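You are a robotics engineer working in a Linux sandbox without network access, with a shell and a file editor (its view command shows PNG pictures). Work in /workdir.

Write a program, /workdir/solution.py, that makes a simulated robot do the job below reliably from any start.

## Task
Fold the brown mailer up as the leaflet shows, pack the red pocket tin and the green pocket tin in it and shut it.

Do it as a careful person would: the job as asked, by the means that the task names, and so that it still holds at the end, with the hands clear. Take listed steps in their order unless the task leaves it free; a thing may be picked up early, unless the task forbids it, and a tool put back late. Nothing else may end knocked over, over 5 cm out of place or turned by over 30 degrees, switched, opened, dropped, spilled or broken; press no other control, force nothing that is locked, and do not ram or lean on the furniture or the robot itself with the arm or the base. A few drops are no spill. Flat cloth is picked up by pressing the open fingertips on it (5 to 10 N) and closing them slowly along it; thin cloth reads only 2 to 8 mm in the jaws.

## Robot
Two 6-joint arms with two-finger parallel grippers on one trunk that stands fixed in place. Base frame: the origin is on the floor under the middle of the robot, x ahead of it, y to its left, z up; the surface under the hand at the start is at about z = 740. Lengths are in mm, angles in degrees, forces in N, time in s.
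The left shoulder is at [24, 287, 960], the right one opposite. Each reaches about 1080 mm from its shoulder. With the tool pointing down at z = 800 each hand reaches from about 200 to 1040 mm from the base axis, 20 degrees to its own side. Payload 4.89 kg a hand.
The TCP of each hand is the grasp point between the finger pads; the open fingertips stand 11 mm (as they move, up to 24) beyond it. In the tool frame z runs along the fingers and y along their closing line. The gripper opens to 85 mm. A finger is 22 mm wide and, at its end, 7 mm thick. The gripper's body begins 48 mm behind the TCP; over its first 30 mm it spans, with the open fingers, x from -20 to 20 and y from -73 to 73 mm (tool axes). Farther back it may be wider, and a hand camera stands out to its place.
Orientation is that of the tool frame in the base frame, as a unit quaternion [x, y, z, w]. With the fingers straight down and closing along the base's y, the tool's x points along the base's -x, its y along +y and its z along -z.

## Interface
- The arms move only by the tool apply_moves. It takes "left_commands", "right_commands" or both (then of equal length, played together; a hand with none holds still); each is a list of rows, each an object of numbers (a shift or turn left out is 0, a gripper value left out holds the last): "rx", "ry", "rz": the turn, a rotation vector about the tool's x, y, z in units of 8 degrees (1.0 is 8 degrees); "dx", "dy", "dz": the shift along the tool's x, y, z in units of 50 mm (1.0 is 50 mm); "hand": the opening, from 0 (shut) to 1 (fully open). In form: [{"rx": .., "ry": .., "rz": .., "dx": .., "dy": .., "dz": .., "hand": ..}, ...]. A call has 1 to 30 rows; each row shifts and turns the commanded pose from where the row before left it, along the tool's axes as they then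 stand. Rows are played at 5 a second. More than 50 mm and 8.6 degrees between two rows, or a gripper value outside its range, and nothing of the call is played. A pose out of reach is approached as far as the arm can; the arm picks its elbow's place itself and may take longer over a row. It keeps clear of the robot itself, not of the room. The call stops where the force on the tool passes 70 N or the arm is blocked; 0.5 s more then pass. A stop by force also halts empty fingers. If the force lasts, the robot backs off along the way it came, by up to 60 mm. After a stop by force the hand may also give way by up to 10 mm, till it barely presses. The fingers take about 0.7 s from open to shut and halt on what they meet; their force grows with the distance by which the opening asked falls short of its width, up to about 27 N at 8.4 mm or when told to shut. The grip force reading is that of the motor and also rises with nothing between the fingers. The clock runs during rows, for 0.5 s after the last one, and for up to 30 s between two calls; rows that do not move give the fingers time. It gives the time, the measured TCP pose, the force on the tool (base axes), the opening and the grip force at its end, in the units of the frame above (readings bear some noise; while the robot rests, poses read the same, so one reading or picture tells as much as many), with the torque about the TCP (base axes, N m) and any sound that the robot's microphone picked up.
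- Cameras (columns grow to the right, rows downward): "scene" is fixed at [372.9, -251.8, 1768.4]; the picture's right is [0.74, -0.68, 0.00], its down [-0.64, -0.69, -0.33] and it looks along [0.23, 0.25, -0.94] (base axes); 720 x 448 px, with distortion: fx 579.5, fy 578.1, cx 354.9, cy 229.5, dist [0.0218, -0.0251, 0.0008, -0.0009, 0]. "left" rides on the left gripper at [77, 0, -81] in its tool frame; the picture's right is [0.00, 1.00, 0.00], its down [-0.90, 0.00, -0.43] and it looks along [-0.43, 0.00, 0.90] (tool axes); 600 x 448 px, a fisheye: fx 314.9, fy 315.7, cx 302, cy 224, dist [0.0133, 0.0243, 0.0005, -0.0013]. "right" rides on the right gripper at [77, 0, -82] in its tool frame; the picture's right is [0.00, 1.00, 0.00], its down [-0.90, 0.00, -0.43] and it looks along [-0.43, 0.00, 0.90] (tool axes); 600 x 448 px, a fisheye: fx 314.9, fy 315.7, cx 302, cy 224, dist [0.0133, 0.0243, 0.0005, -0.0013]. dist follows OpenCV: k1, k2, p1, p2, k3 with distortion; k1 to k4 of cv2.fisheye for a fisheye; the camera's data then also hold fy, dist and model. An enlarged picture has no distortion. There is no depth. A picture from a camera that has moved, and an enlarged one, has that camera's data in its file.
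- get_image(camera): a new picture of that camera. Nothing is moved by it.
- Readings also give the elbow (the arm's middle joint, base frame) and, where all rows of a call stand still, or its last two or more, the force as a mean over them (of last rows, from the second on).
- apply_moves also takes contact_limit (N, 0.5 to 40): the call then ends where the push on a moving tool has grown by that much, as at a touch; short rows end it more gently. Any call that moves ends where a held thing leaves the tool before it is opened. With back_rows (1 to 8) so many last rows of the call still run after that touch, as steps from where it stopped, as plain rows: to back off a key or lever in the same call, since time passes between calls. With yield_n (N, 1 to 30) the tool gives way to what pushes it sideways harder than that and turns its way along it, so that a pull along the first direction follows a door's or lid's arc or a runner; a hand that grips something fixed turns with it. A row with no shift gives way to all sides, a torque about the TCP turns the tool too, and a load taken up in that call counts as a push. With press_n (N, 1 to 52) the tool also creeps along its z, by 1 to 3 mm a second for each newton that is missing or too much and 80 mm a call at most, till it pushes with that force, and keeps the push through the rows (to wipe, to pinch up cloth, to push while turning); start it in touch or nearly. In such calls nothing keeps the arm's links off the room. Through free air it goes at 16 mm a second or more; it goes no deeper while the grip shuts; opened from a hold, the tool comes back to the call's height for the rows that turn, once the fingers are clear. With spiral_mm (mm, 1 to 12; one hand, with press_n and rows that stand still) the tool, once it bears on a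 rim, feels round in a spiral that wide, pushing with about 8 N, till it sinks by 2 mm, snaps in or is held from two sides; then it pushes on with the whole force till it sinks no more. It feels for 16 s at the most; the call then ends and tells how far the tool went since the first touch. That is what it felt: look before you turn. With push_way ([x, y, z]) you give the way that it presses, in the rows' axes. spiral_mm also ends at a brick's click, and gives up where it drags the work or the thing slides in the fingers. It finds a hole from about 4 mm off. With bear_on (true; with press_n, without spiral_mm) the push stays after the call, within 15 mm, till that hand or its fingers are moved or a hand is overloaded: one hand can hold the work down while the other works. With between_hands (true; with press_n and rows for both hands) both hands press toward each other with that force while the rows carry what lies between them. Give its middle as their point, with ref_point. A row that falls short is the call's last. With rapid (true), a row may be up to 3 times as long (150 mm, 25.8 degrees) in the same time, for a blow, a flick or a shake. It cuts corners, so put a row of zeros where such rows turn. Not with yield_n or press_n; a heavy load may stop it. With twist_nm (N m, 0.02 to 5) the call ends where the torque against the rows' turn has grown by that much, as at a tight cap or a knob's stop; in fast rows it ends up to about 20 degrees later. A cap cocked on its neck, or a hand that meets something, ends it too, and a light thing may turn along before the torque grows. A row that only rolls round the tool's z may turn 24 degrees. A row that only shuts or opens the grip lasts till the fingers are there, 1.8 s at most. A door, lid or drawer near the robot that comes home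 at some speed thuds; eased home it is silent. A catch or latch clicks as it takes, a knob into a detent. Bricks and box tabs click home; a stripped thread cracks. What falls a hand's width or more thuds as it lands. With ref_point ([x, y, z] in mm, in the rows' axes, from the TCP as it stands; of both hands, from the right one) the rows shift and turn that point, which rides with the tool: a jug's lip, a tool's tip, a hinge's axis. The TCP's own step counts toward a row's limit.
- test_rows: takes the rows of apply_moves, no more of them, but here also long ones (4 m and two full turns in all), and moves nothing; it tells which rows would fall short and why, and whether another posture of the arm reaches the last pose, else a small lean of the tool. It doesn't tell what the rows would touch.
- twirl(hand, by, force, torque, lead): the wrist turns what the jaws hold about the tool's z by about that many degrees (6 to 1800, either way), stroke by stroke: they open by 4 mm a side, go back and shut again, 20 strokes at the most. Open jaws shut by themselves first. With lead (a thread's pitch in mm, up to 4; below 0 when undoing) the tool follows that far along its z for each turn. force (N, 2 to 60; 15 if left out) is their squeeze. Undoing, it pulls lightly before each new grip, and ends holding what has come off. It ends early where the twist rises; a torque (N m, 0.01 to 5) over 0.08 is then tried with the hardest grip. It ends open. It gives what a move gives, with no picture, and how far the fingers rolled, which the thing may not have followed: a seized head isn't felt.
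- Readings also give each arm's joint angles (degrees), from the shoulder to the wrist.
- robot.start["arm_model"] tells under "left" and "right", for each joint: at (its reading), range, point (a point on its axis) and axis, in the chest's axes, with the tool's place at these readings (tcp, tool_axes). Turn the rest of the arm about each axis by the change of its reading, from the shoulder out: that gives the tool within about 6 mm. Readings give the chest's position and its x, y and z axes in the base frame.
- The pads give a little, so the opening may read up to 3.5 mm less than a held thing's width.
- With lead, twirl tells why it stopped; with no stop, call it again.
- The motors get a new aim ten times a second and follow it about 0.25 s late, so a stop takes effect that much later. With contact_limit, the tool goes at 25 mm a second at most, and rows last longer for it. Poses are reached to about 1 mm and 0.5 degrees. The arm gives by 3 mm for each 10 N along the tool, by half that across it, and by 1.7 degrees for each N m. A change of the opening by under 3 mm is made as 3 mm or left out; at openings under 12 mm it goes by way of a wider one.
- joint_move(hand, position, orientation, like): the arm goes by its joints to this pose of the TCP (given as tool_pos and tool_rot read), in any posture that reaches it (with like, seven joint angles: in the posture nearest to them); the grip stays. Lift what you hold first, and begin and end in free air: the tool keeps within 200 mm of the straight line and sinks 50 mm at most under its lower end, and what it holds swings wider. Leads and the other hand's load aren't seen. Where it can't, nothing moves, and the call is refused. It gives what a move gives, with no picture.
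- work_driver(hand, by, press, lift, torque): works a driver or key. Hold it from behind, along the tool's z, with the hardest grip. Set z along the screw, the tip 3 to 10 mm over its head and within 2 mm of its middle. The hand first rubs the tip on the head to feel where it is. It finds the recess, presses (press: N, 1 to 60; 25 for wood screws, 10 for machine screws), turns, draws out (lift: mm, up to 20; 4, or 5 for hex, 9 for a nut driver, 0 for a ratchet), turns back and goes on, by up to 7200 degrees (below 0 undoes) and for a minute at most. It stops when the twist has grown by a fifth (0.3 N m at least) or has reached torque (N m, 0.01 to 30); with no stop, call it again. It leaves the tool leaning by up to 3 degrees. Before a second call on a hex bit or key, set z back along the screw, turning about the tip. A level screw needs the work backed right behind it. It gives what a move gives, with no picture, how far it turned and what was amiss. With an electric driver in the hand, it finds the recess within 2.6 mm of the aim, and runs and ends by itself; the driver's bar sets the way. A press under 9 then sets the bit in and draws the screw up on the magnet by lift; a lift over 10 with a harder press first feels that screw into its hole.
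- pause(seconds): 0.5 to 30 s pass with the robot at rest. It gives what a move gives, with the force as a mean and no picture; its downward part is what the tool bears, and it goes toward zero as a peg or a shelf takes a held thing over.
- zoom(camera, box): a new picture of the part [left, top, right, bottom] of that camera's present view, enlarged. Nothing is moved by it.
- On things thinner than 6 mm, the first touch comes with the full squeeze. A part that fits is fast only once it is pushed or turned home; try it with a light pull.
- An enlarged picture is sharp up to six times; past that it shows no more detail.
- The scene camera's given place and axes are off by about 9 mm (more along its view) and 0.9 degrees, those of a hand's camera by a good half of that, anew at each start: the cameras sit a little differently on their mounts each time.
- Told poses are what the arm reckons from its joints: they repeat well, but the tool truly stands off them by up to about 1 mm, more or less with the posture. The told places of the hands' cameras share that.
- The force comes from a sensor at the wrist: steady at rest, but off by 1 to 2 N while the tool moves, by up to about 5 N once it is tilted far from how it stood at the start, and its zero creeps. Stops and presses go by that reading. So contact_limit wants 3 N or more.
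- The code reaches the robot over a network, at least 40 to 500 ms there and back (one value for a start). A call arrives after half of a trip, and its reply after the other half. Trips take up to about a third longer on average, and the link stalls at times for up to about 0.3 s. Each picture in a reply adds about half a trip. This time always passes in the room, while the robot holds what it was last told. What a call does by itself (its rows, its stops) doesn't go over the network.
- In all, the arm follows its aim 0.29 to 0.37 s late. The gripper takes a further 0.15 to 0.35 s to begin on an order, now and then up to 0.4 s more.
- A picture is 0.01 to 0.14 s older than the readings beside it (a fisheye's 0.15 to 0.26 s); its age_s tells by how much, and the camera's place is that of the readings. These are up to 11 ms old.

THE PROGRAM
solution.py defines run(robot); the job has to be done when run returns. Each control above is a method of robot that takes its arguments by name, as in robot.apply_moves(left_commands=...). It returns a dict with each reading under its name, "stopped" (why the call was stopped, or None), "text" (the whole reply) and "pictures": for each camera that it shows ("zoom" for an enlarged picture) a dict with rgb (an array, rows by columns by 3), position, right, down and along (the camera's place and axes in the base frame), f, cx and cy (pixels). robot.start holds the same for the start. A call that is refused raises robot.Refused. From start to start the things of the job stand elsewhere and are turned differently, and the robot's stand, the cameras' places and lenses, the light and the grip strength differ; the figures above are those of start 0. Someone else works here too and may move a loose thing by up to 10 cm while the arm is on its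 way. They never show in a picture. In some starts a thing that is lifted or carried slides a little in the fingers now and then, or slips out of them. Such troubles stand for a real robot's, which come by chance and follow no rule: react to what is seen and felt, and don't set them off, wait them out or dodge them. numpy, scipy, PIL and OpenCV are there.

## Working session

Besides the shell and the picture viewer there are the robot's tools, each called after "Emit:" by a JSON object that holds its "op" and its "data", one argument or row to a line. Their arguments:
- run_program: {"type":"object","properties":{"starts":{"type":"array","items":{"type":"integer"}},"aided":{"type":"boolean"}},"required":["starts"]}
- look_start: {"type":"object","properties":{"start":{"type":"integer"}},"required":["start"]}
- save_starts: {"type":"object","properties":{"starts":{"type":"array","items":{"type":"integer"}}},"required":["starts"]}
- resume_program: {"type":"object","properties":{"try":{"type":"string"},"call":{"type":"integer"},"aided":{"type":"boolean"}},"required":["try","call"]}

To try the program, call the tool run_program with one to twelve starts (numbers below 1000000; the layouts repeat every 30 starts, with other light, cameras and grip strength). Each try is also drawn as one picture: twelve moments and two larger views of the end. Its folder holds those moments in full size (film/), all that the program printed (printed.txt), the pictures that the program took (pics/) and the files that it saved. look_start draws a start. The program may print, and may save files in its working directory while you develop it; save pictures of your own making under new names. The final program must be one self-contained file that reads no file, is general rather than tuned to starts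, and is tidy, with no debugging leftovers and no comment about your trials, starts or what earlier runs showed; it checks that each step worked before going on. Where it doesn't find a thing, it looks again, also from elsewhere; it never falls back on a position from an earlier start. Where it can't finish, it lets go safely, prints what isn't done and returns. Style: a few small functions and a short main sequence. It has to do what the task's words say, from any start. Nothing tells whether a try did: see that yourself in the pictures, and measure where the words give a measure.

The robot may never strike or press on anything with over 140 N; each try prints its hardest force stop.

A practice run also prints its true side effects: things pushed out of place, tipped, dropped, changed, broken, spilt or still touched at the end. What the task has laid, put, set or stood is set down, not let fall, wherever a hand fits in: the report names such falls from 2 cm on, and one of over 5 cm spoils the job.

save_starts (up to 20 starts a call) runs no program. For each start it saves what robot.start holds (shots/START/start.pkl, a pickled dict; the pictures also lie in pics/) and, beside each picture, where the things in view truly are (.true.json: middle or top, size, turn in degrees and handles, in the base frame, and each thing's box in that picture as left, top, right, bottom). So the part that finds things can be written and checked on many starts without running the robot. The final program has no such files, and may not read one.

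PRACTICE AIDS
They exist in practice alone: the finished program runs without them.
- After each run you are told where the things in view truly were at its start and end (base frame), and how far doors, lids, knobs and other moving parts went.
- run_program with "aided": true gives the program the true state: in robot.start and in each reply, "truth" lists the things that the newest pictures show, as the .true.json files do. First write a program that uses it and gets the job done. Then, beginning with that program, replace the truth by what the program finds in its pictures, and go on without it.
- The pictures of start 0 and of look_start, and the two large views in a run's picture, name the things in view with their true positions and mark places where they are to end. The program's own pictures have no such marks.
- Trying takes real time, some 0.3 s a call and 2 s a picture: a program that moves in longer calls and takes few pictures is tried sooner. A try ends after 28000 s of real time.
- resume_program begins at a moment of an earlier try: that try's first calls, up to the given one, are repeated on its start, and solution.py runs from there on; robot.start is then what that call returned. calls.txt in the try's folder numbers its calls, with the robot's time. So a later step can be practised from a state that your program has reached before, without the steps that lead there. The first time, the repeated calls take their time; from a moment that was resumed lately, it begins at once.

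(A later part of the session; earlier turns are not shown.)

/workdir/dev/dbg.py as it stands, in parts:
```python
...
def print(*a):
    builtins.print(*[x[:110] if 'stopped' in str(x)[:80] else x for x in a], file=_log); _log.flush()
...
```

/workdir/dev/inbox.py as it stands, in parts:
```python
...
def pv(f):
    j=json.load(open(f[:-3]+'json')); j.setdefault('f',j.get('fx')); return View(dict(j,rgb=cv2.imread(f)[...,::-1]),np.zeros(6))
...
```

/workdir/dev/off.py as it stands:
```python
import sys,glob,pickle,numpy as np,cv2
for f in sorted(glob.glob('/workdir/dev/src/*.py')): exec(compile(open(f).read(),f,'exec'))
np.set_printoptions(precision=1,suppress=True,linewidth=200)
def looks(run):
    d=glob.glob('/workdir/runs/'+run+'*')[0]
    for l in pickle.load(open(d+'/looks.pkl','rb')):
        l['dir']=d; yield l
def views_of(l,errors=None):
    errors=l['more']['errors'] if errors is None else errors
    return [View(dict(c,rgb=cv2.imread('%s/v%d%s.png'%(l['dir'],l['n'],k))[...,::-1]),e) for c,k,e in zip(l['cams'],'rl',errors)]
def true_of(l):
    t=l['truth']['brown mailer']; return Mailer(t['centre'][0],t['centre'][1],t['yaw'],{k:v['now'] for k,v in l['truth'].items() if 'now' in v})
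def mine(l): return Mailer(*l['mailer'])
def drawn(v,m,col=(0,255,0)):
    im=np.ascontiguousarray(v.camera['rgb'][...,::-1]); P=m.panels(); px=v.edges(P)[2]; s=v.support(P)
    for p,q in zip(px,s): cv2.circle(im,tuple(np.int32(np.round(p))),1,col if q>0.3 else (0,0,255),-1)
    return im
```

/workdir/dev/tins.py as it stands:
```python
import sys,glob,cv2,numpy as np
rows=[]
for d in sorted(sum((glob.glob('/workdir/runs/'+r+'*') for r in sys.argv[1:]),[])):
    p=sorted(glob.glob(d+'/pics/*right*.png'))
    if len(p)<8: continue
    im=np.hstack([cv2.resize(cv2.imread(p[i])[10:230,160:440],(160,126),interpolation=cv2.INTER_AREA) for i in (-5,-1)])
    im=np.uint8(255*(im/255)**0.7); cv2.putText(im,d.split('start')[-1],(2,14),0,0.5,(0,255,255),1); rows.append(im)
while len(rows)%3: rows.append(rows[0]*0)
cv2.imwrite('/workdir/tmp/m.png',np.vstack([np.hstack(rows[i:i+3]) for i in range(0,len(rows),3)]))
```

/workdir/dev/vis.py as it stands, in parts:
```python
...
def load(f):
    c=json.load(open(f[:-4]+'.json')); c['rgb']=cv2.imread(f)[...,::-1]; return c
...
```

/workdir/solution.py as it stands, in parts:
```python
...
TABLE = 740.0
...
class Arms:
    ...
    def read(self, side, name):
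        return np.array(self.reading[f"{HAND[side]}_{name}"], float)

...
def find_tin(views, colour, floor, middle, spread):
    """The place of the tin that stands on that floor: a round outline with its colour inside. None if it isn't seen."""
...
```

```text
truly, parts that move: brown mailer left front ear turns from 90 (shut) to 0 (open) degrees: -0 at the start, -47.9 to 172 on the way, 89.7 at the end; brown mailer right lid wing turns from 90 (shut) to 0 (open) degrees: 0 at the start, -10.8 to 172 on the way, 98.1 at the end; brown mailer left inner wall turns from 90 (shut) to 0 (open) degrees: -0 at the start, -0 to 108.9 on the way, 85.1 at the end; brown mailer left wall top turns from 90 (shut) to 0 (open) degrees: -0 at the start, -0.5 to 98.9 on the way, 94.2 at the end; brown mailer left outer wall turns from 90 (shut) to 0 (open) degrees: -0 at the start, -0 to 90.4 on the way, 89.6 at the end; brown mailer tuck flap turns from 90 (shut) to 0 (open) degrees: -0 at the start, -0 to 109.1 on the way, 88.1 at the end; brown mailer lid turns from 90 (shut) to 0 (open) degrees: -0 at the start, -2.1 to 91.5 on the way, 91.5 at the end; brown mailer front wall turns from 90 (shut) to 0 (open) degrees: 0 at the start, 0 to 151.9 on the way, 89.3 at the end
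packing the red tin: the tin is not in the jaws
The mailer is folded, packed and shut.

start 104: the program ran to its end; ended at 917 s after 473 calls; force stops 0; side effects: none; picture: runs/052_start104/film.png
truly, at the start (base frame, mm): brown mailer middle [748.0, 12.0, 741.0], turned 77.0 degrees; red pocket tin middle [766.0, 469.0, 749.0], turned 44.0 degrees; brown mailer inside top [744.0, 13.0, 743.0], turned 77.0 degrees; green pocket tin middle [652.0, -271.0, 749.0], turned -70.0 degrees; brown mailer right inner wall middle [791.0, 196.0, 741.0], turned to -0.0 degrees (shut 90.0, open 0.0); brown mailer right lid wing middle [611.0, 147.0, 741.0], turned to 0.0 degrees (shut 90.0, open 0.0); brown mailer right back ear middle [693.0, 135.0, 741.0], turned to 0.0 degrees (shut 90.0, open 0.0); brown mailer right wall top middle [783.0, 163.0, 741.0], turned to -0.0 degrees (shut 90.0, open 0.0); brown mailer right outer wall middle [775.0, 129.0, 741.0], turned to -0.0 degrees (shut 90.0, open 0.0); brown mailer left inner wall middle [705.0, -172.0, 741.0], turned to -0.0 degrees (shut 90.0, open 0.0); brown mailer left wall top middle [713.0, -139.0, 741.0], turned to -0.0 degrees (shut 90.0, open 0.0); brown mailer left back ear middle [644.0, -74.0, 741.0], turned to 0.0 degrees (shut 90.0, open 0.0); brown mailer left outer wall middle [721.0, -105.0, 741.0], turned to -0.0 degrees (shut 90.0, open 0.0); brown mailer lid middle [588.0, 49.0, 741.0], turned to -0.0 degrees (shut 90.0, open 0.0); brown mailer right front ear middle [852.0, 98.0, 741.0], turned to -0.0 degrees (shut 90.0, open 0.0); brown mailer back wall middle [667.0, 31.0, 741.0], turned to -0.0 degrees (shut 90.0, open 0.0)
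truly, at the end (base frame, mm): brown mailer left wall top middle [586.0, 84.0, 804.0], turned to 94.8 degrees (shut 90.0, open 0.0); brown mailer right wall top middle [585.0, -86.0, 804.0], turned to 92.1 degrees (shut 90.0, open 0.0); brown mailer left lid wing middle [588.0, 73.0, 779.0], turned to 96.8 degrees (shut 90.0, open 0.0); brown mailer left outer wall middle [586.0, 88.0, 773.0], turned to 89.6 degrees (shut 90.0, open 0.0); brown mailer right lid wing middle [587.0, -75.0, 779.0], turned to 96.6 degrees (shut 90.0, open 0.0); brown mailer right outer wall middle [585.0, -89.0, 773.0], turned to 89.6 degrees (shut 90.0, open 0.0); brown mailer left inner wall middle [586.0, 81.0, 773.0], turned to 84.6 degrees (shut 90.0, open 0.0); brown mailer right inner wall middle [585.0, -82.0, 774.0], turned to 87.2 degrees (shut 90.0, open 0.0); brown mailer lid middle [586.0, -1.0, 802.0], turned to 91.4 degrees (shut 90.0, open 0.0); brown mailer front wall middle [534.0, 0.0, 773.0], turned to 89.2 degrees (shut 90.0, open 0.0); brown mailer tuck flap middle [537.0, 0.0, 772.0], turned to 88.1 degrees (shut 90.0, open 0.0); brown mailer back wall middle [637.0, -1.0, 773.0], turned to 91.2 degrees (shut 90.0, open 0.0)
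truly, parts that move: brown mailer right inner wall turns from 90 (shut) to 0 (open) degrees: -0 at the start, -0 to 108.9 on the way, 87.2 at the end; brown mailer right lid wing turns from 90 (shut) to 0 (open) degrees: 0 at the start, -10.4 to 172 on the way, 96.6 at the end; brown mailer right back ear turns from 90 (shut) to 0 (open) degrees: 0 at the start, -46.7 to 163.5 on the way, 89.5 at the end; brown mailer right wall top turns from 90 (shut) to 0 (open) degrees: -0 at the start, -0 to 98.3 on the way, 92.1 at the end; brown mailer right outer wall turns from 90 (shut) to 0 (open) degrees: -0 at the start, -0 to 90 on the way, 89.6 at the end; brown mailer left inner wall turns from 90 (shut) to 0 (open) degrees: -0 at the start, -0 to 109 on the way, 84.6 at the end; brown mailer left wall top turns from 90 (shut) to 0 (open) degrees: -0 at the start, -0.5 to 98.4 on the way, 94.8 at the end; brown mailer left back ear turns from 90 (shut) to 0 (open) degrees: 0 at the start, -46.7 to 169 on the way, 89.5 at the end
packing the green tin: the tin is not in the jaws
The mailer is folded, packed and shut.

start 105: the program ran to its end; ended at 830 s after 462 calls; force stops 0; side effects: none; picture: runs/052_start105/film.png
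truly, at the start (base frame, mm): brown mailer middle [697.0, 13.0, 741.0], turned 23.0 degrees; red pocket tin middle [777.0, 304.0, 749.0], turned 136.0 degrees; brown mailer inside top [695.0, 17.0, 743.0], turned 23.0 degrees; green pocket tin middle [769.0, -293.0, 749.0], turned 146.0 degrees; brown mailer tuck flap middle [602.0, 236.0, 741.0], turned to -0.0 degrees (shut 90.0, open 0.0); brown mailer right lid wing middle [725.0, 204.0, 741.0], turned to 0.0 degrees (shut 90.0, open 0.0); brown mailer lid middle [633.0, 165.0, 741.0], turned to -0.0 degrees (shut 90.0, open 0.0); brown mailer left inner wall middle [523.0, -61.0, 741.0], turned to -0.0 degrees (shut 90.0, open 0.0); brown mailer left front ear middle [630.0, -104.0, 741.0], turned to -0.0 degrees (shut 90.0, open 0.0); brown mailer left wall top middle [554.0, -47.0, 741.0], turned to -0.0 degrees (shut 90.0, open 0.0); brown mailer right back ear middle [764.0, 130.0, 741.0], turned to 0.0 degrees (shut 90.0, open 0.0); brown mailer left lid wing middle [541.0, 125.0, 741.0], turned to 0.0 degrees (shut 90.0, open 0.0); brown mailer left outer wall middle [587.0, -34.0, 741.0], turned to -0.0 degrees (shut 90.0, open 0.0); brown mailer back wall middle [665.0, 90.0, 741.0], turned to -0.0 degrees (shut 90.0, open 0.0); brown mailer front wall middle [729.0, -63.0, 741.0], turned to 0.0 degrees (shut 90.0, open 0.0); brown mailer left back ear middle [566.0, 46.0, 741.0], turned to 0.0 degrees (shut 90.0, open 0.0)
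truly, at the end (base frame, mm): brown mailer right wall top middle [633.0, -85.0, 804.0], turned to 92.3 degrees (shut 90.0, open 0.0); brown mailer left wall top middle [636.0, 85.0, 804.0], turned to 94.5 degrees (shut 90.0, open 0.0); brown mailer left lid wing middle [637.0, 75.0, 779.0], turned to 95.9 degrees (shut 90.0, open 0.0); brown mailer right lid wing middle [634.0, -74.0, 779.0], turned to 96.1 degrees (shut 90.0, open 0.0); brown mailer right outer wall middle [632.0, -88.0, 773.0], turned to 89.6 degrees (shut 90.0, open 0.0); brown mailer left outer wall middle [636.0, 89.0, 773.0], turned to 89.6 degrees (shut 90.0, open 0.0); brown mailer right inner wall middle [633.0, -81.0, 774.0], turned to 87.0 degrees (shut 90.0, open 0.0); brown mailer left inner wall middle [636.0, 82.0, 773.0], turned to 84.8 degrees (shut 90.0, open 0.0); brown mailer lid middle [635.0, 0.0, 802.0], turned to 91.5 degrees (shut 90.0, open 0.0); brown mailer front wall middle [582.0, 1.0, 773.0], turned to 89.3 degrees (shut 90.0, open 0.0); brown mailer tuck flap middle [585.0, 1.0, 772.0], turned to 88.1 degrees (shut 90.0, open 0.0); brown mailer back wall middle [685.0, -1.0, 773.0], turned to 91.1 degrees (shut 90.0, open 0.0)
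truly, parts that move: brown mailer tuck flap turns from 90 (shut) to 0 (open) degrees: -0 at the start, -0.9 to 108.3 on the way, 88.1 at the end; brown mailer right lid wing turns from 90 (shut) to 0 (open) degrees: 0 at the start, -10.1 to 172 on the way, 96.1 at the end; brown mailer lid turns from 90 (shut) to 0 (open) degrees: -0 at the start, -3.1 to 91.5 on the way, 91.5 at the end; brown mailer left inner wall turns from 90 (shut) to 0 (open) degrees: -0 at the start, -0 to 109.3 on the way, 84.8 at the end; brown mailer left front ear turns from 90 (shut) to 0 (open) degrees: -0 at the start, -37.8 to 172 on the way, 89.6 at the end; brown mailer left wall top turns from 90 (shut) to 0 (open) degrees: -0 at the start, -0.5 to 98.7 on the way, 94.5 at the end; brown mailer right back ear turns from 90 (shut) to 0 (open) degrees: 0 at the start, -47 to 164.4 on the way, 89.5 at the end; brown mailer left lid wing turns from 90 (shut) to 0 (open) degrees: 0 at the start, 0 to 172 on the way, 95.9 at the end
The mailer is folded, packed and shut.

start 106: the program ran to its end; ended at 820 s after 421 calls; force stops 0; side effects: none; picture: runs/052_start106/film.png
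truly, at the start (base frame, mm): brown mailer middle [523.0, -44.0, 741.0], turned -71.0 degrees; red pocket tin middle [668.0, 372.0, 749.0], turned -26.0 degrees; brown mailer inside top [527.0, -43.0, 743.0], turned -71.0 degrees; green pocket tin middle [814.0, -105.0, 749.0], turned -87.0 degrees; brown mailer right back ear middle [636.0, -119.0, 741.0], turned to 0.0 degrees (shut 90.0, open 0.0); brown mailer right wall top middle [575.0, -191.0, 741.0], turned to -0.0 degrees (shut 90.0, open 0.0); brown mailer right outer wall middle [563.0, -158.0, 741.0], turned to -0.0 degrees (shut 90.0, open 0.0); brown mailer right inner wall middle [586.0, -223.0, 741.0], turned to -0.0 degrees (shut 90.0, open 0.0); brown mailer left lid wing middle [645.0, 104.0, 741.0], turned to 0.0 degrees (shut 90.0, open 0.0); brown mailer right lid wing middle [712.0, -84.0, 741.0], turned to 0.0 degrees (shut 90.0, open 0.0); brown mailer left back ear middle [565.0, 84.0, 741.0], turned to 0.0 degrees (shut 90.0, open 0.0); brown mailer left inner wall middle [461.0, 134.0, 741.0], turned to -0.0 degrees (shut 90.0, open 0.0); brown mailer right front ear middle [482.0, -173.0, 741.0], turned to -0.0 degrees (shut 90.0, open 0.0); brown mailer back wall middle [602.0, -17.0, 741.0], turned to -0.0 degrees (shut 90.0, open 0.0); brown mailer left wall top middle [472.0, 102.0, 741.0], turned to -0.0 degrees (shut 90.0, open 0.0); brown mailer lid middle [679.0, 10.0, 741.0], turned to -0.0 degrees (shut 90.0, open 0.0)
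truly, at the end (base frame, mm): brown mailer middle [535.0, 1.0, 741.0], turned -91.0 degrees; brown mailer left wall top middle [536.0, 86.0, 804.0], turned to 91.5 degrees (shut 90.0, open 0.0); brown mailer right wall top middle [534.0, -85.0, 804.0], turned to 92.2 degrees (shut 90.0, open 0.0); brown mailer left lid wing middle [537.0, 75.0, 779.0], turned to 96.5 degrees (shut 90.0, open 0.0); brown mailer right lid wing middle [536.0, -74.0, 779.0], turned to 96.7 degrees (shut 90.0, open 0.0); brown mailer left outer wall middle [536.0, 89.0, 773.0], turned to 89.6 degrees (shut 90.0, open 0.0); brown mailer right outer wall middle [534.0, -88.0, 773.0], turned to 89.6 degrees (shut 90.0, open 0.0); brown mailer left inner wall middle [536.0, 82.0, 774.0], turned to 87.8 degrees (shut 90.0, open 0.0); brown mailer right inner wall middle [534.0, -81.0, 774.0], turned to 87.1 degrees (shut 90.0, open 0.0); brown mailer lid middle [535.0, 1.0, 802.0], turned to 91.5 degrees (shut 90.0, open 0.0); brown mailer front wall middle [483.0, 1.0, 773.0], turned to 89.3 degrees (shut 90.0, open 0.0); brown mailer tuck flap middle [486.0, 1.0, 772.0], turned to 88.1 degrees (shut 90.0, open 0.0); brown mailer back wall middle [586.0, 0.0, 773.0], turned to 91.1 degrees (shut 90.0, open 0.0)
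truly, parts that move: brown mailer right back ear turns from 90 (shut) to 0 (open) degrees: 0 at the start, -46.6 to 164.8 on the way, 89.5 at the end; brown mailer right wall top turns from 90 (shut) to 0 (open) degrees: -0 at the start, -0 to 98.4 on the way, 92.2 at the end; brown mailer right outer wall turns from 90 (shut) to 0 (open) degrees: -0 at the start, -0 to 90.3 on the way, 89.6 at the end; brown mailer right inner wall turns from 90 (shut) to 0 (open) degrees: -0 at the start, -0 to 108.8 on the way, 87.1 at the end; brown mailer left lid wing turns from 90 (shut) to 0 (open) degrees: 0 at the start, -0.3 to 172 on the way, 96.5 at the end; brown mailer right lid wing turns from 90 (shut) to 0 (open) degrees: 0 at the start, -9.6 to 172 on the way, 96.7 at the end; brown mailer left back ear turns from 90 (shut) to 0 (open) degrees: 0 at the start, -46.6 to 169.2 on the way, 89.5 at the end; brown mailer left inner wall turns from 90 (shut) to 0 (open) degrees: -0 at the start, -0 to 109.1 on the way, 87.8 at the end
The mailer is folded, packed and shut.

start 107: the program ran to its end; ended at 845 s after 436 calls; force stops 0; side effects: none; picture: runs/052_start107/film.png
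truly, at the start (base frame, mm): brown mailer middle [700.0, -68.0, 741.0], turned 2.0 degrees; red pocket tin middle [781.0, 328.0, 749.0], turned -86.0 degrees; brown mailer inside top [700.0, -64.0, 743.0], turned 2.0 degrees; green pocket tin middle [704.0, -285.0, 749.0], turned -108.0 degrees; brown mailer left lid wing middle [594.0, 92.0, 741.0], turned to 0.0 degrees (shut 90.0, open 0.0); brown mailer left back ear middle [590.0, 9.0, 741.0], turned to 0.0 degrees (shut 90.0, open 0.0); brown mailer tuck flap middle [691.0, 174.0, 741.0], turned to -0.0 degrees (shut 90.0, open 0.0); brown mailer lid middle [694.0, 96.0, 741.0], turned to -0.0 degrees (shut 90.0, open 0.0); brown mailer front wall middle [703.0, -151.0, 741.0], turned to 0.0 degrees (shut 90.0, open 0.0); brown mailer left front ear middle [595.0, -154.0, 741.0], turned to -0.0 degrees (shut 90.0, open 0.0); brown mailer back wall middle [697.0, 15.0, 741.0], turned to -0.0 degrees (shut 90.0, open 0.0); brown mailer left wall top middle [545.0, -74.0, 741.0], turned to -0.0 degrees (shut 90.0, open 0.0); brown mailer left outer wall middle [580.0, -73.0, 741.0], turned to -0.0 degrees (shut 90.0, open 0.0); brown mailer left inner wall middle [511.0, -75.0, 741.0], turned to -0.0 degrees (shut 90.0, open 0.0); brown mailer right front ear middle [810.0, -146.0, 741.0], turned to -0.0 degrees (shut 90.0, open 0.0); brown mailer right lid wing middle [794.0, 100.0, 741.0], turned to 0.0 degrees (shut 90.0, open 0.0)
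truly, at the end (base frame, mm): brown mailer middle [588.0, 3.0, 741.0], turned -90.0 degrees; brown mailer left wall top middle [588.0, 89.0, 804.0], turned to 92.1 degrees (shut 90.0, open 0.0); brown mailer right wall top middle [588.0, -82.0, 804.0], turned to 92.3 degrees (shut 90.0, open 0.0); brown mailer left lid wing middle [590.0, 78.0, 779.0], turned to 96.3 degrees (shut 90.0, open 0.0); brown mailer right lid wing middle [590.0, -71.0, 779.0], turned to 97.6 degrees (shut 90.0, open 0.0); brown mailer left outer wall middle [588.0, 92.0, 773.0], turned to 89.6 degrees (shut 90.0, open 0.0); brown mailer right outer wall middle [588.0, -85.0, 773.0], turned to 89.6 degrees (shut 90.0, open 0.0); brown mailer left inner wall middle [588.0, 85.0, 774.0], turned to 87.2 degrees (shut 90.0, open 0.0); brown mailer right inner wall middle [588.0, -78.0, 774.0], turned to 87.1 degrees (shut 90.0, open 0.0); brown mailer lid middle [589.0, 3.0, 802.0], turned to 91.4 degrees (shut 90.0, open 0.0); brown mailer front wall middle [536.0, 3.0, 773.0], turned to 89.2 degrees (shut 90.0, open 0.0); brown mailer tuck flap middle [539.0, 3.0, 772.0], turned to 88.2 degrees (shut 90.0, open 0.0); brown mailer back wall middle [639.0, 3.0, 773.0], turned to 91.2 degrees (shut 90.0, open 0.0)
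truly, parts that move: brown mailer left lid wing turns from 90 (shut) to 0 (open) degrees: 0 at the start, 0 to 172 on the way, 96.3 at the end; brown mailer left back ear turns from 90 (shut) to 0 (open) degrees: 0 at the start, -48.1 to 167.8 on the way, 89.5 at the end; brown mailer tuck flap turns from 90 (shut) to 0 (open) degrees: -0 at the start, -0.7 to 107.3 on the way, 88.2 at the end; brown mailer lid turns from 90 (shut) to 0 (open) degrees: -0 at the start, -3.6 to 91.5 on the way, 91.4 at the end; brown mailer front wall turns from 90 (shut) to 0 (open) degrees: 0 at the start, 0 to 151.3 on the way, 89.2 at the end; brown mailer left front ear turns from 90 (shut) to 0 (open) degrees: -0 at the start, -45.8 to 172 on the way, 89.4 at the end; brown mailer back wall turns from 90 (shut) to 0 (open) degrees: -0 at the start, -0 to 153.2 on the way, 91.2 at the end; brown mailer left wall top turns from 90 (shut) to 0 (open) degrees: -0 at the start, -0.5 to 99.1 on the way, 92.1 at the end
The mailer is folded, packed and shut.

start 108: the program ran to its end; ended at 907 s after 480 calls; force stops 0; side effects: none; picture: runs/052_start108/film.png
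truly, at the start (base frame, mm): brown mailer middle [709.0, -62.0, 741.0], turned 171.0 degrees; red pocket tin middle [818.0, 203.0, 749.0], turned -178.0 degrees; brown mailer inside top [708.0, -66.0, 743.0], turned 171.0 degrees; green pocket tin middle [853.0, -332.0, 749.0], turned 168.0 degrees; brown mailer tuck flap middle [670.0, -301.0, 741.0], turned to -0.0 degrees (shut 90.0, open 0.0); brown mailer right lid wing middle [584.0, -208.0, 741.0], turned to 0.0 degrees (shut 90.0, open 0.0); brown mailer lid middle [683.0, -224.0, 741.0], turned to -0.0 degrees (shut 90.0, open 0.0); brown mailer right back ear middle [590.0, -125.0, 741.0], turned to 0.0 degrees (shut 90.0, open 0.0); brown mailer left lid wing middle [781.0, -240.0, 741.0], turned to 0.0 degrees (shut 90.0, open 0.0); brown mailer back wall middle [696.0, -144.0, 741.0], turned to -0.0 degrees (shut 90.0, open 0.0); brown mailer right front ear middle [616.0, 36.0, 741.0], turned to -0.0 degrees (shut 90.0, open 0.0); brown mailer right inner wall middle [522.0, -32.0, 741.0], turned to -0.0 degrees (shut 90.0, open 0.0); brown mailer right wall top middle [556.0, -37.0, 741.0], turned to -0.0 degrees (shut 90.0, open 0.0); brown mailer right outer wall middle [590.0, -43.0, 741.0], turned to -0.0 degrees (shut 90.0, open 0.0); brown mailer left back ear middle [802.0, -159.0, 741.0], turned to 0.0 degrees (shut 90.0, open 0.0); brown mailer front wall middle [722.0, 20.0, 741.0], turned to 0.0 degrees (shut 90.0, open 0.0)
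truly, at the end (base frame, mm): brown mailer middle [632.0, -2.0, 741.0], turned -92.0 degrees; brown mailer right wall top middle [628.0, -87.0, 804.0], turned to 92.3 degrees (shut 90.0, open 0.0); brown mailer left wall top middle [635.0, 83.0, 804.0], turned to 94.2 degrees (shut 90.0, open 0.0); brown mailer right lid wing middle [630.0, -76.0, 779.0], turned to 96.3 degrees (shut 90.0, open 0.0); brown mailer right outer wall middle [628.0, -90.0, 773.0], turned to 89.6 degrees (shut 90.0, open 0.0); brown mailer left lid wing middle [636.0, 72.0, 779.0], turned to 98.3 degrees (shut 90.0, open 0.0); brown mailer left outer wall middle [635.0, 86.0, 773.0], turned to 89.6 degrees (shut 90.0, open 0.0); brown mailer right inner wall middle [628.0, -83.0, 774.0], turned to 87.0 degrees (shut 90.0, open 0.0); brown mailer left inner wall middle [635.0, 79.0, 773.0], turned to 85.1 degrees (shut 90.0, open 0.0); brown mailer lid middle [632.0, -2.0, 802.0], turned to 91.5 degrees (shut 90.0, open 0.0); brown mailer front wall middle [580.0, 0.0, 773.0], turned to 89.3 degrees (shut 90.0, open 0.0); brown mailer tuck flap middle [583.0, 0.0, 772.0], turned to 88.1 degrees (shut 90.0, open 0.0); brown mailer back wall middle [682.0, -4.0, 773.0], turned to 91.1 degrees (shut 90.0, open 0.0)
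truly, parts that move: brown mailer tuck flap turns from 90 (shut) to 0 (open) degrees: -0 at the start, -0 to 108.3 on the way, 88.1 at the end; brown mailer right lid wing turns from 90 (shut) to 0 (open) degrees: 0 at the start, -10.5 to 172 on the way, 96.3 at the end; brown mailer lid turns from 90 (shut) to 0 (open) degrees: -0 at the start, -3.1 to 91.5 on the way, 91.5 at the end; brown mailer right back ear turns from 90 (shut) to 0 (open) degrees: 0 at the start, -45.3 to 164.4 on the way, 89.5 at the end; brown mailer left lid wing turns from 90 (shut) to 0 (open) degrees: 0 at the start, 0 to 172 on the way, 98.3 at the end; brown mailer back wall turns from 90 (shut) to 0 (open) degrees: -0 at the start, -0 to 152.4 on the way, 91.1 at the end; brown mailer right front ear turns from 90 (shut) to 0 (open) degrees: -0 at the start, -42.6 to 171 on the way, 89.4 at the end; brown mailer right inner wall turns from 90 (shut) to 0 (open) degrees: -0 at the start, -0 to 109.5 on the way, 87 at the end
setting the green tin aside: the tin is not in the jaws
The mailer is folded, packed and shut.

start 109: the program ran to its end; ended at 939 s after 536 calls; force stops 0; side effects: none; picture: runs/052_start109/film.png
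truly, at the start (base frame, mm): brown mailer middle [550.0, 48.0, 741.0], turned -127.0 degrees; red pocket tin middle [643.0, 329.0, 749.0], turned 13.0 degrees; brown mailer inside top [553.0, 46.0, 743.0], turned -127.0 degrees; green pocket tin middle [797.0, -195.0, 749.0], turned -149.0 degrees; brown mailer right lid wing middle [622.0, -130.0, 741.0], turned to 0.0 degrees (shut 90.0, open 0.0); brown mailer tuck flap middle [744.0, -97.0, 741.0], turned to -0.0 degrees (shut 90.0, open 0.0); brown mailer lid middle [681.0, -50.0, 741.0], turned to -0.0 degrees (shut 90.0, open 0.0); brown mailer right back ear middle [551.0, -87.0, 741.0], turned to 0.0 degrees (shut 90.0, open 0.0); brown mailer back wall middle [616.0, -2.0, 741.0], turned to -0.0 degrees (shut 90.0, open 0.0); brown mailer left front ear middle [549.0, 183.0, 741.0], turned to -0.0 degrees (shut 90.0, open 0.0); brown mailer right outer wall middle [478.0, -48.0, 741.0], turned to -0.0 degrees (shut 90.0, open 0.0); brown mailer left inner wall middle [663.0, 199.0, 741.0], turned to -0.0 degrees (shut 90.0, open 0.0); brown mailer right wall top middle [457.0, -76.0, 741.0], turned to -0.0 degrees (shut 90.0, open 0.0); brown mailer left wall top middle [642.0, 172.0, 741.0], turned to -0.0 degrees (shut 90.0, open 0.0); brown mailer right inner wall middle [437.0, -103.0, 741.0], turned to -0.0 degrees (shut 90.0, open 0.0); brown mailer left lid wing middle [741.0, 30.0, 741.0], turned to 0.0 degrees (shut 90.0, open 0.0)
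truly, at the end (base frame, mm): brown mailer middle [534.0, -1.0, 741.0], turned -91.0 degrees; brown mailer left wall top middle [536.0, 84.0, 804.0], turned to 94.1 degrees (shut 90.0, open 0.0); brown mailer right wall top middle [533.0, -86.0, 804.0], turned to 92.3 degrees (shut 90.0, open 0.0); brown mailer left lid wing middle [537.0, 73.0, 779.0], turned to 96.3 degrees (shut 90.0, open 0.0); brown mailer right lid wing middle [534.0, -75.0, 779.0], turned to 97.2 degrees (shut 90.0, open 0.0); brown mailer left outer wall middle [536.0, 88.0, 773.0], turned to 89.6 degrees (shut 90.0, open 0.0); brown mailer right outer wall middle [533.0, -89.0, 773.0], turned to 89.6 degrees (shut 90.0, open 0.0); brown mailer left inner wall middle [536.0, 80.0, 773.0], turned to 85.2 degrees (shut 90.0, open 0.0); brown mailer right inner wall middle [533.0, -82.0, 774.0], turned to 87.1 degrees (shut 90.0, open 0.0); brown mailer lid middle [535.0, -1.0, 802.0], turned to 91.4 degrees (shut 90.0, open 0.0); brown mailer front wall middle [482.0, 0.0, 773.0], turned to 89.2 degrees (shut 90.0, open 0.0); brown mailer tuck flap middle [485.0, 0.0, 772.0], turned to 88.2 degrees (shut 90.0, open 0.0); brown mailer back wall middle [585.0, -2.0, 773.0], turned to 91.2 degrees (shut 90.0, open 0.0)
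truly, parts that move: brown mailer right lid wing turns from 90 (shut) to 0 (open) degrees: 0 at the start, -10.8 to 172 on the way, 97.2 at the end; brown mailer tuck flap turns from 90 (shut) to 0 (open) degrees: -0 at the start, -0 to 108.3 on the way, 88.2 at the end; brown mailer lid turns from 90 (shut) to 0 (open) degrees: -0 at the start, -3.2 to 91.5 on the way, 91.4 at the end; brown mailer right back ear turns from 90 (shut) to 0 (open) degrees: 0 at the start, -45.1 to 164.7 on the way, 89.5 at the end; brown mailer back wall turns from 90 (shut) to 0 (open) degrees: -0 at the start, -0 to 152.4 on the way, 91.2 at the end; brown mailer left front ear turns from 90 (shut) to 0 (open) degrees: -0 at the start, -44.7 to 172 on the way, 89.6 at the end; brown mailer right outer wall turns from 90 (shut) to 0 (open) degrees: -0 at the start, -0 to 90.4 on the way, 89.6 at the end; brown mailer left inner wall turns from 90 (shut) to 0 (open) degrees: -0 at the start, -0 to 109.6 on the way, 85.2 at the end
setting the red tin aside: the tin is not in the jaws
packing the red tin: the tin is not in the jaws
packing the green tin: the tin is not in the jaws
The mailer is folded, packed and shut.
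```

```bash
cd /workdir; cmp solution.py tmp/final_v3.py && cmp solution.py runs/052_start109/solution.py && echo "same file as run"; python3 dev/tins.py 052; grep -nE "open\(|pickle|truth|imwrite|import " solution.py; grep -n "#" solution.py | grep -v -- "-----"; python3 -m pyflakes solution.py 2>&1 | head -5; grep -c "not in the jaws" runs/052_*/printed.txt | tr '\n' ' '
```

```text
same file as run
6:import contextlib
7:import copy
8:import itertools
9:import re
11:import cv2
12:import numpy as np
13:from scipy.linalg import block_diag
14:from scipy.ndimage import map_coordinates
15:from scipy.spatial.transform import Rotation
23:FACING = -90.0  # the mailer's yaw with its front wall toward the robot
306:        hue = self.yellow - 0.25 * self.red  # card in the shade looks yellower
445:    greenish = 0.05 if floor > TABLE else -0.14  # the card casts its colour on a tin in the mailer
478:# Points on the edges of the shut fingers, in the tool's axes, from the middle of their tips.
python3.13: No module named pyflakes
runs/052_start100/printed.txt:1 runs/052_start101/printed.txt:0 runs/052_start102/printed.txt:0 runs/052_start103/printed.txt:1 runs/052_start104/printed.txt:1 runs/052_start105/printed.txt:0 runs/052_start106/printed.txt:0 runs/052_start107/printed.txt:0 runs/052_start108/printed.txt:1 runs/052_start109/printed.txt:3 runs/052_start124/printed.txt:0 runs/052_start128/printed.txt:1 
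```

View /workdir/tmp/m.png

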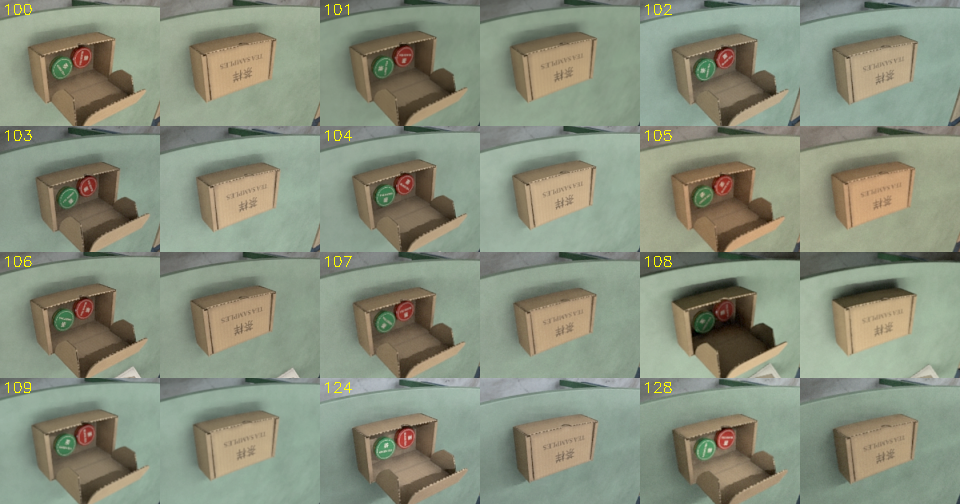

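```bash
cd /workdir; cat > tmp/v5.py <<'EOF'
exec(open('/workdir/dev/inbox.py').read().split("src=inspect")[0])
def one(d):
    out=[d[-3:]]
    for f in sorted(glob.glob(d+'/pics/*right.png')):
        n=int(f.split('/')[-1].split('_')[0]); g=d+'/pics/%03d_left.png'%(n+1)
        if not n or not glob.glob(g): continue
        for x in (f,g):
            j=json.load(open(x[:-3]+'json')); e=np.array(j['position'])
            if abs(e[2]-912)<3 and abs(abs(j['along'][2])-0.98)<0.015:
                v=[pv(x)]
                for c in ('red','green'):
                    p=find_tin(v,c,TABLE,e[:2]+(117,0),(40,40))
                    if p is not None: out.append('%d:%s(%d,%d)'%(n,c[0],*p))
    return ' '.join(out)
with Pool(2) as p:
    for r in p.imap(one,['runs/052_start%d'%s for s in (100,103,104,108,109,128)]): print(r)
EOF
python3 tmp/v5.py; for d in $(ls -d runs/0[0-3]* runs/04[0-5]*); do if ! grep -q truth $d/solution.py 2>/dev/null; then echo "no truth use: $d $(wc -l < $d/solution.py) lines, $(wc -l < $d/calls.txt) calls"; fi; done; for d in $(ls -d runs/00[1-4]*); do echo $d $(wc -l < $d/calls.txt) calls; done
```

```text
100
103
104
108
109
128
no truth use: runs/003_start2 6 lines, 13 calls
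no truth use: runs/004_start9  lines,  calls
runs/003_start2 13 calls
runs/004_start9 callsbash: runs/004_start9/solution.py: No such file or directory
bash: runs/004_start9/calls.txt: No such file or directory
bash: runs/004_start9/calls.txt: No such file or directory
```

```bash
cd /workdir; ls runs | head -8 | tr '\n' ' '; echo; cat runs/003_start2/solution.py | cut -c1-150; for d in $(ls -d runs/* | head -8); do echo $d $(wc -l < $d/calls.txt 2>/dev/null) $(ls $d/pics 2>/dev/null | grep -c true); done 2>/dev/null; sed -i "s/ and abs(abs(j\['along'\]\[2\])-0.98)<0.015//; s/e\[:2\]+(117,0),(40,40)/e[:2]+(117,0),(50,50)/" tmp/v5.py; python3 tmp/v5.py
```

```text
003_start2 004_start9 005_start9 006_start7 007_start7 008_start7 009_start7 010_start7 
import numpy as np
from PIL import Image
def run(robot):
    for i,b in enumerate([[30,20,330,220],[40,50,160,130],[120,20,240,100],[200,0,320,80],[80,100,200,180],[160,70,280,150],[210,40,330,120],[100,140,
        r=robot.zoom(camera='scene',box=b)
        print(r['text'][:200], {k:(v if k!='rgb' else v.shape) for k,v in r['pictures']['zoom'].items()})
runs/003_start2 13 0
runs/004_start9 0
runs/005_start9 9 0
runs/006_start7 86 0
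runs/007_start7 107 0
runs/008_start7 115 0
runs/009_start7 98 0
runs/010_start7 49 0
100 60:r(698,196) 100:r(704,321) 399:r(708,334) 430:g(779,-363)
103 64:r(695,253) 353:r(656,341) 386:r(655,393) 417:g(583,-508)
104 60:g(646,-270) 358:r(758,463) 389:g(644,-339) 421:g(598,-282)
108 60:r(819,202) 77:g(850,-332) 114:g(924,-353) 397:r(808,339) 429:g(805,-370)
109 60:r(636,323) 100:r(657,371) 117:g(794,-192) 386:r(652,373) 418:r(718,301) 449:g(705,-336)
128 103:r(697,335) 405:g(617,-406)
```

```bash
cd /workdir; python3 - <<'EOF'
exec(open('/workdir/dev/inbox.py').read().split("src=inspect")[0])
d='runs/052_start109'
for f in sorted(glob.glob(d+'/pics/*right.png')):
    n=int(f.split('/')[-1].split('_')[0])
    if 440<n<500:
        V_=[pv(f),pv(d+'/pics/%03d_left.png'%(n+1))]
        print(n,np.round(V_[0].eye).astype(int),find_tin(V_,'green',TABLE,(650,-100),(200,350)))
EOF
cmp solution.py tmp/final_v3.py && echo final-in-place
```

```text
445 [ 347 -201 1082] [ 702.  -332.5]
449 [ 585 -339  912] [ 705.5 -336.5]
455 [ 434 -115  838] [ 522.5 -181.5]
465 [ 347 -199 1083] [ 517.5 -129. ]
471 [ 347 -198 1083] [ 517.5 -129. ]
477 [ 512 -217 1177] [ 521. -138.]
484 [ 438 -189 1008] [ 517.5 -128.5]
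488 [ 517 -254  912] [ 519.  -132.5]
493 [ 433 -115  839] [ 519.  -168.5]
final-in-place
```

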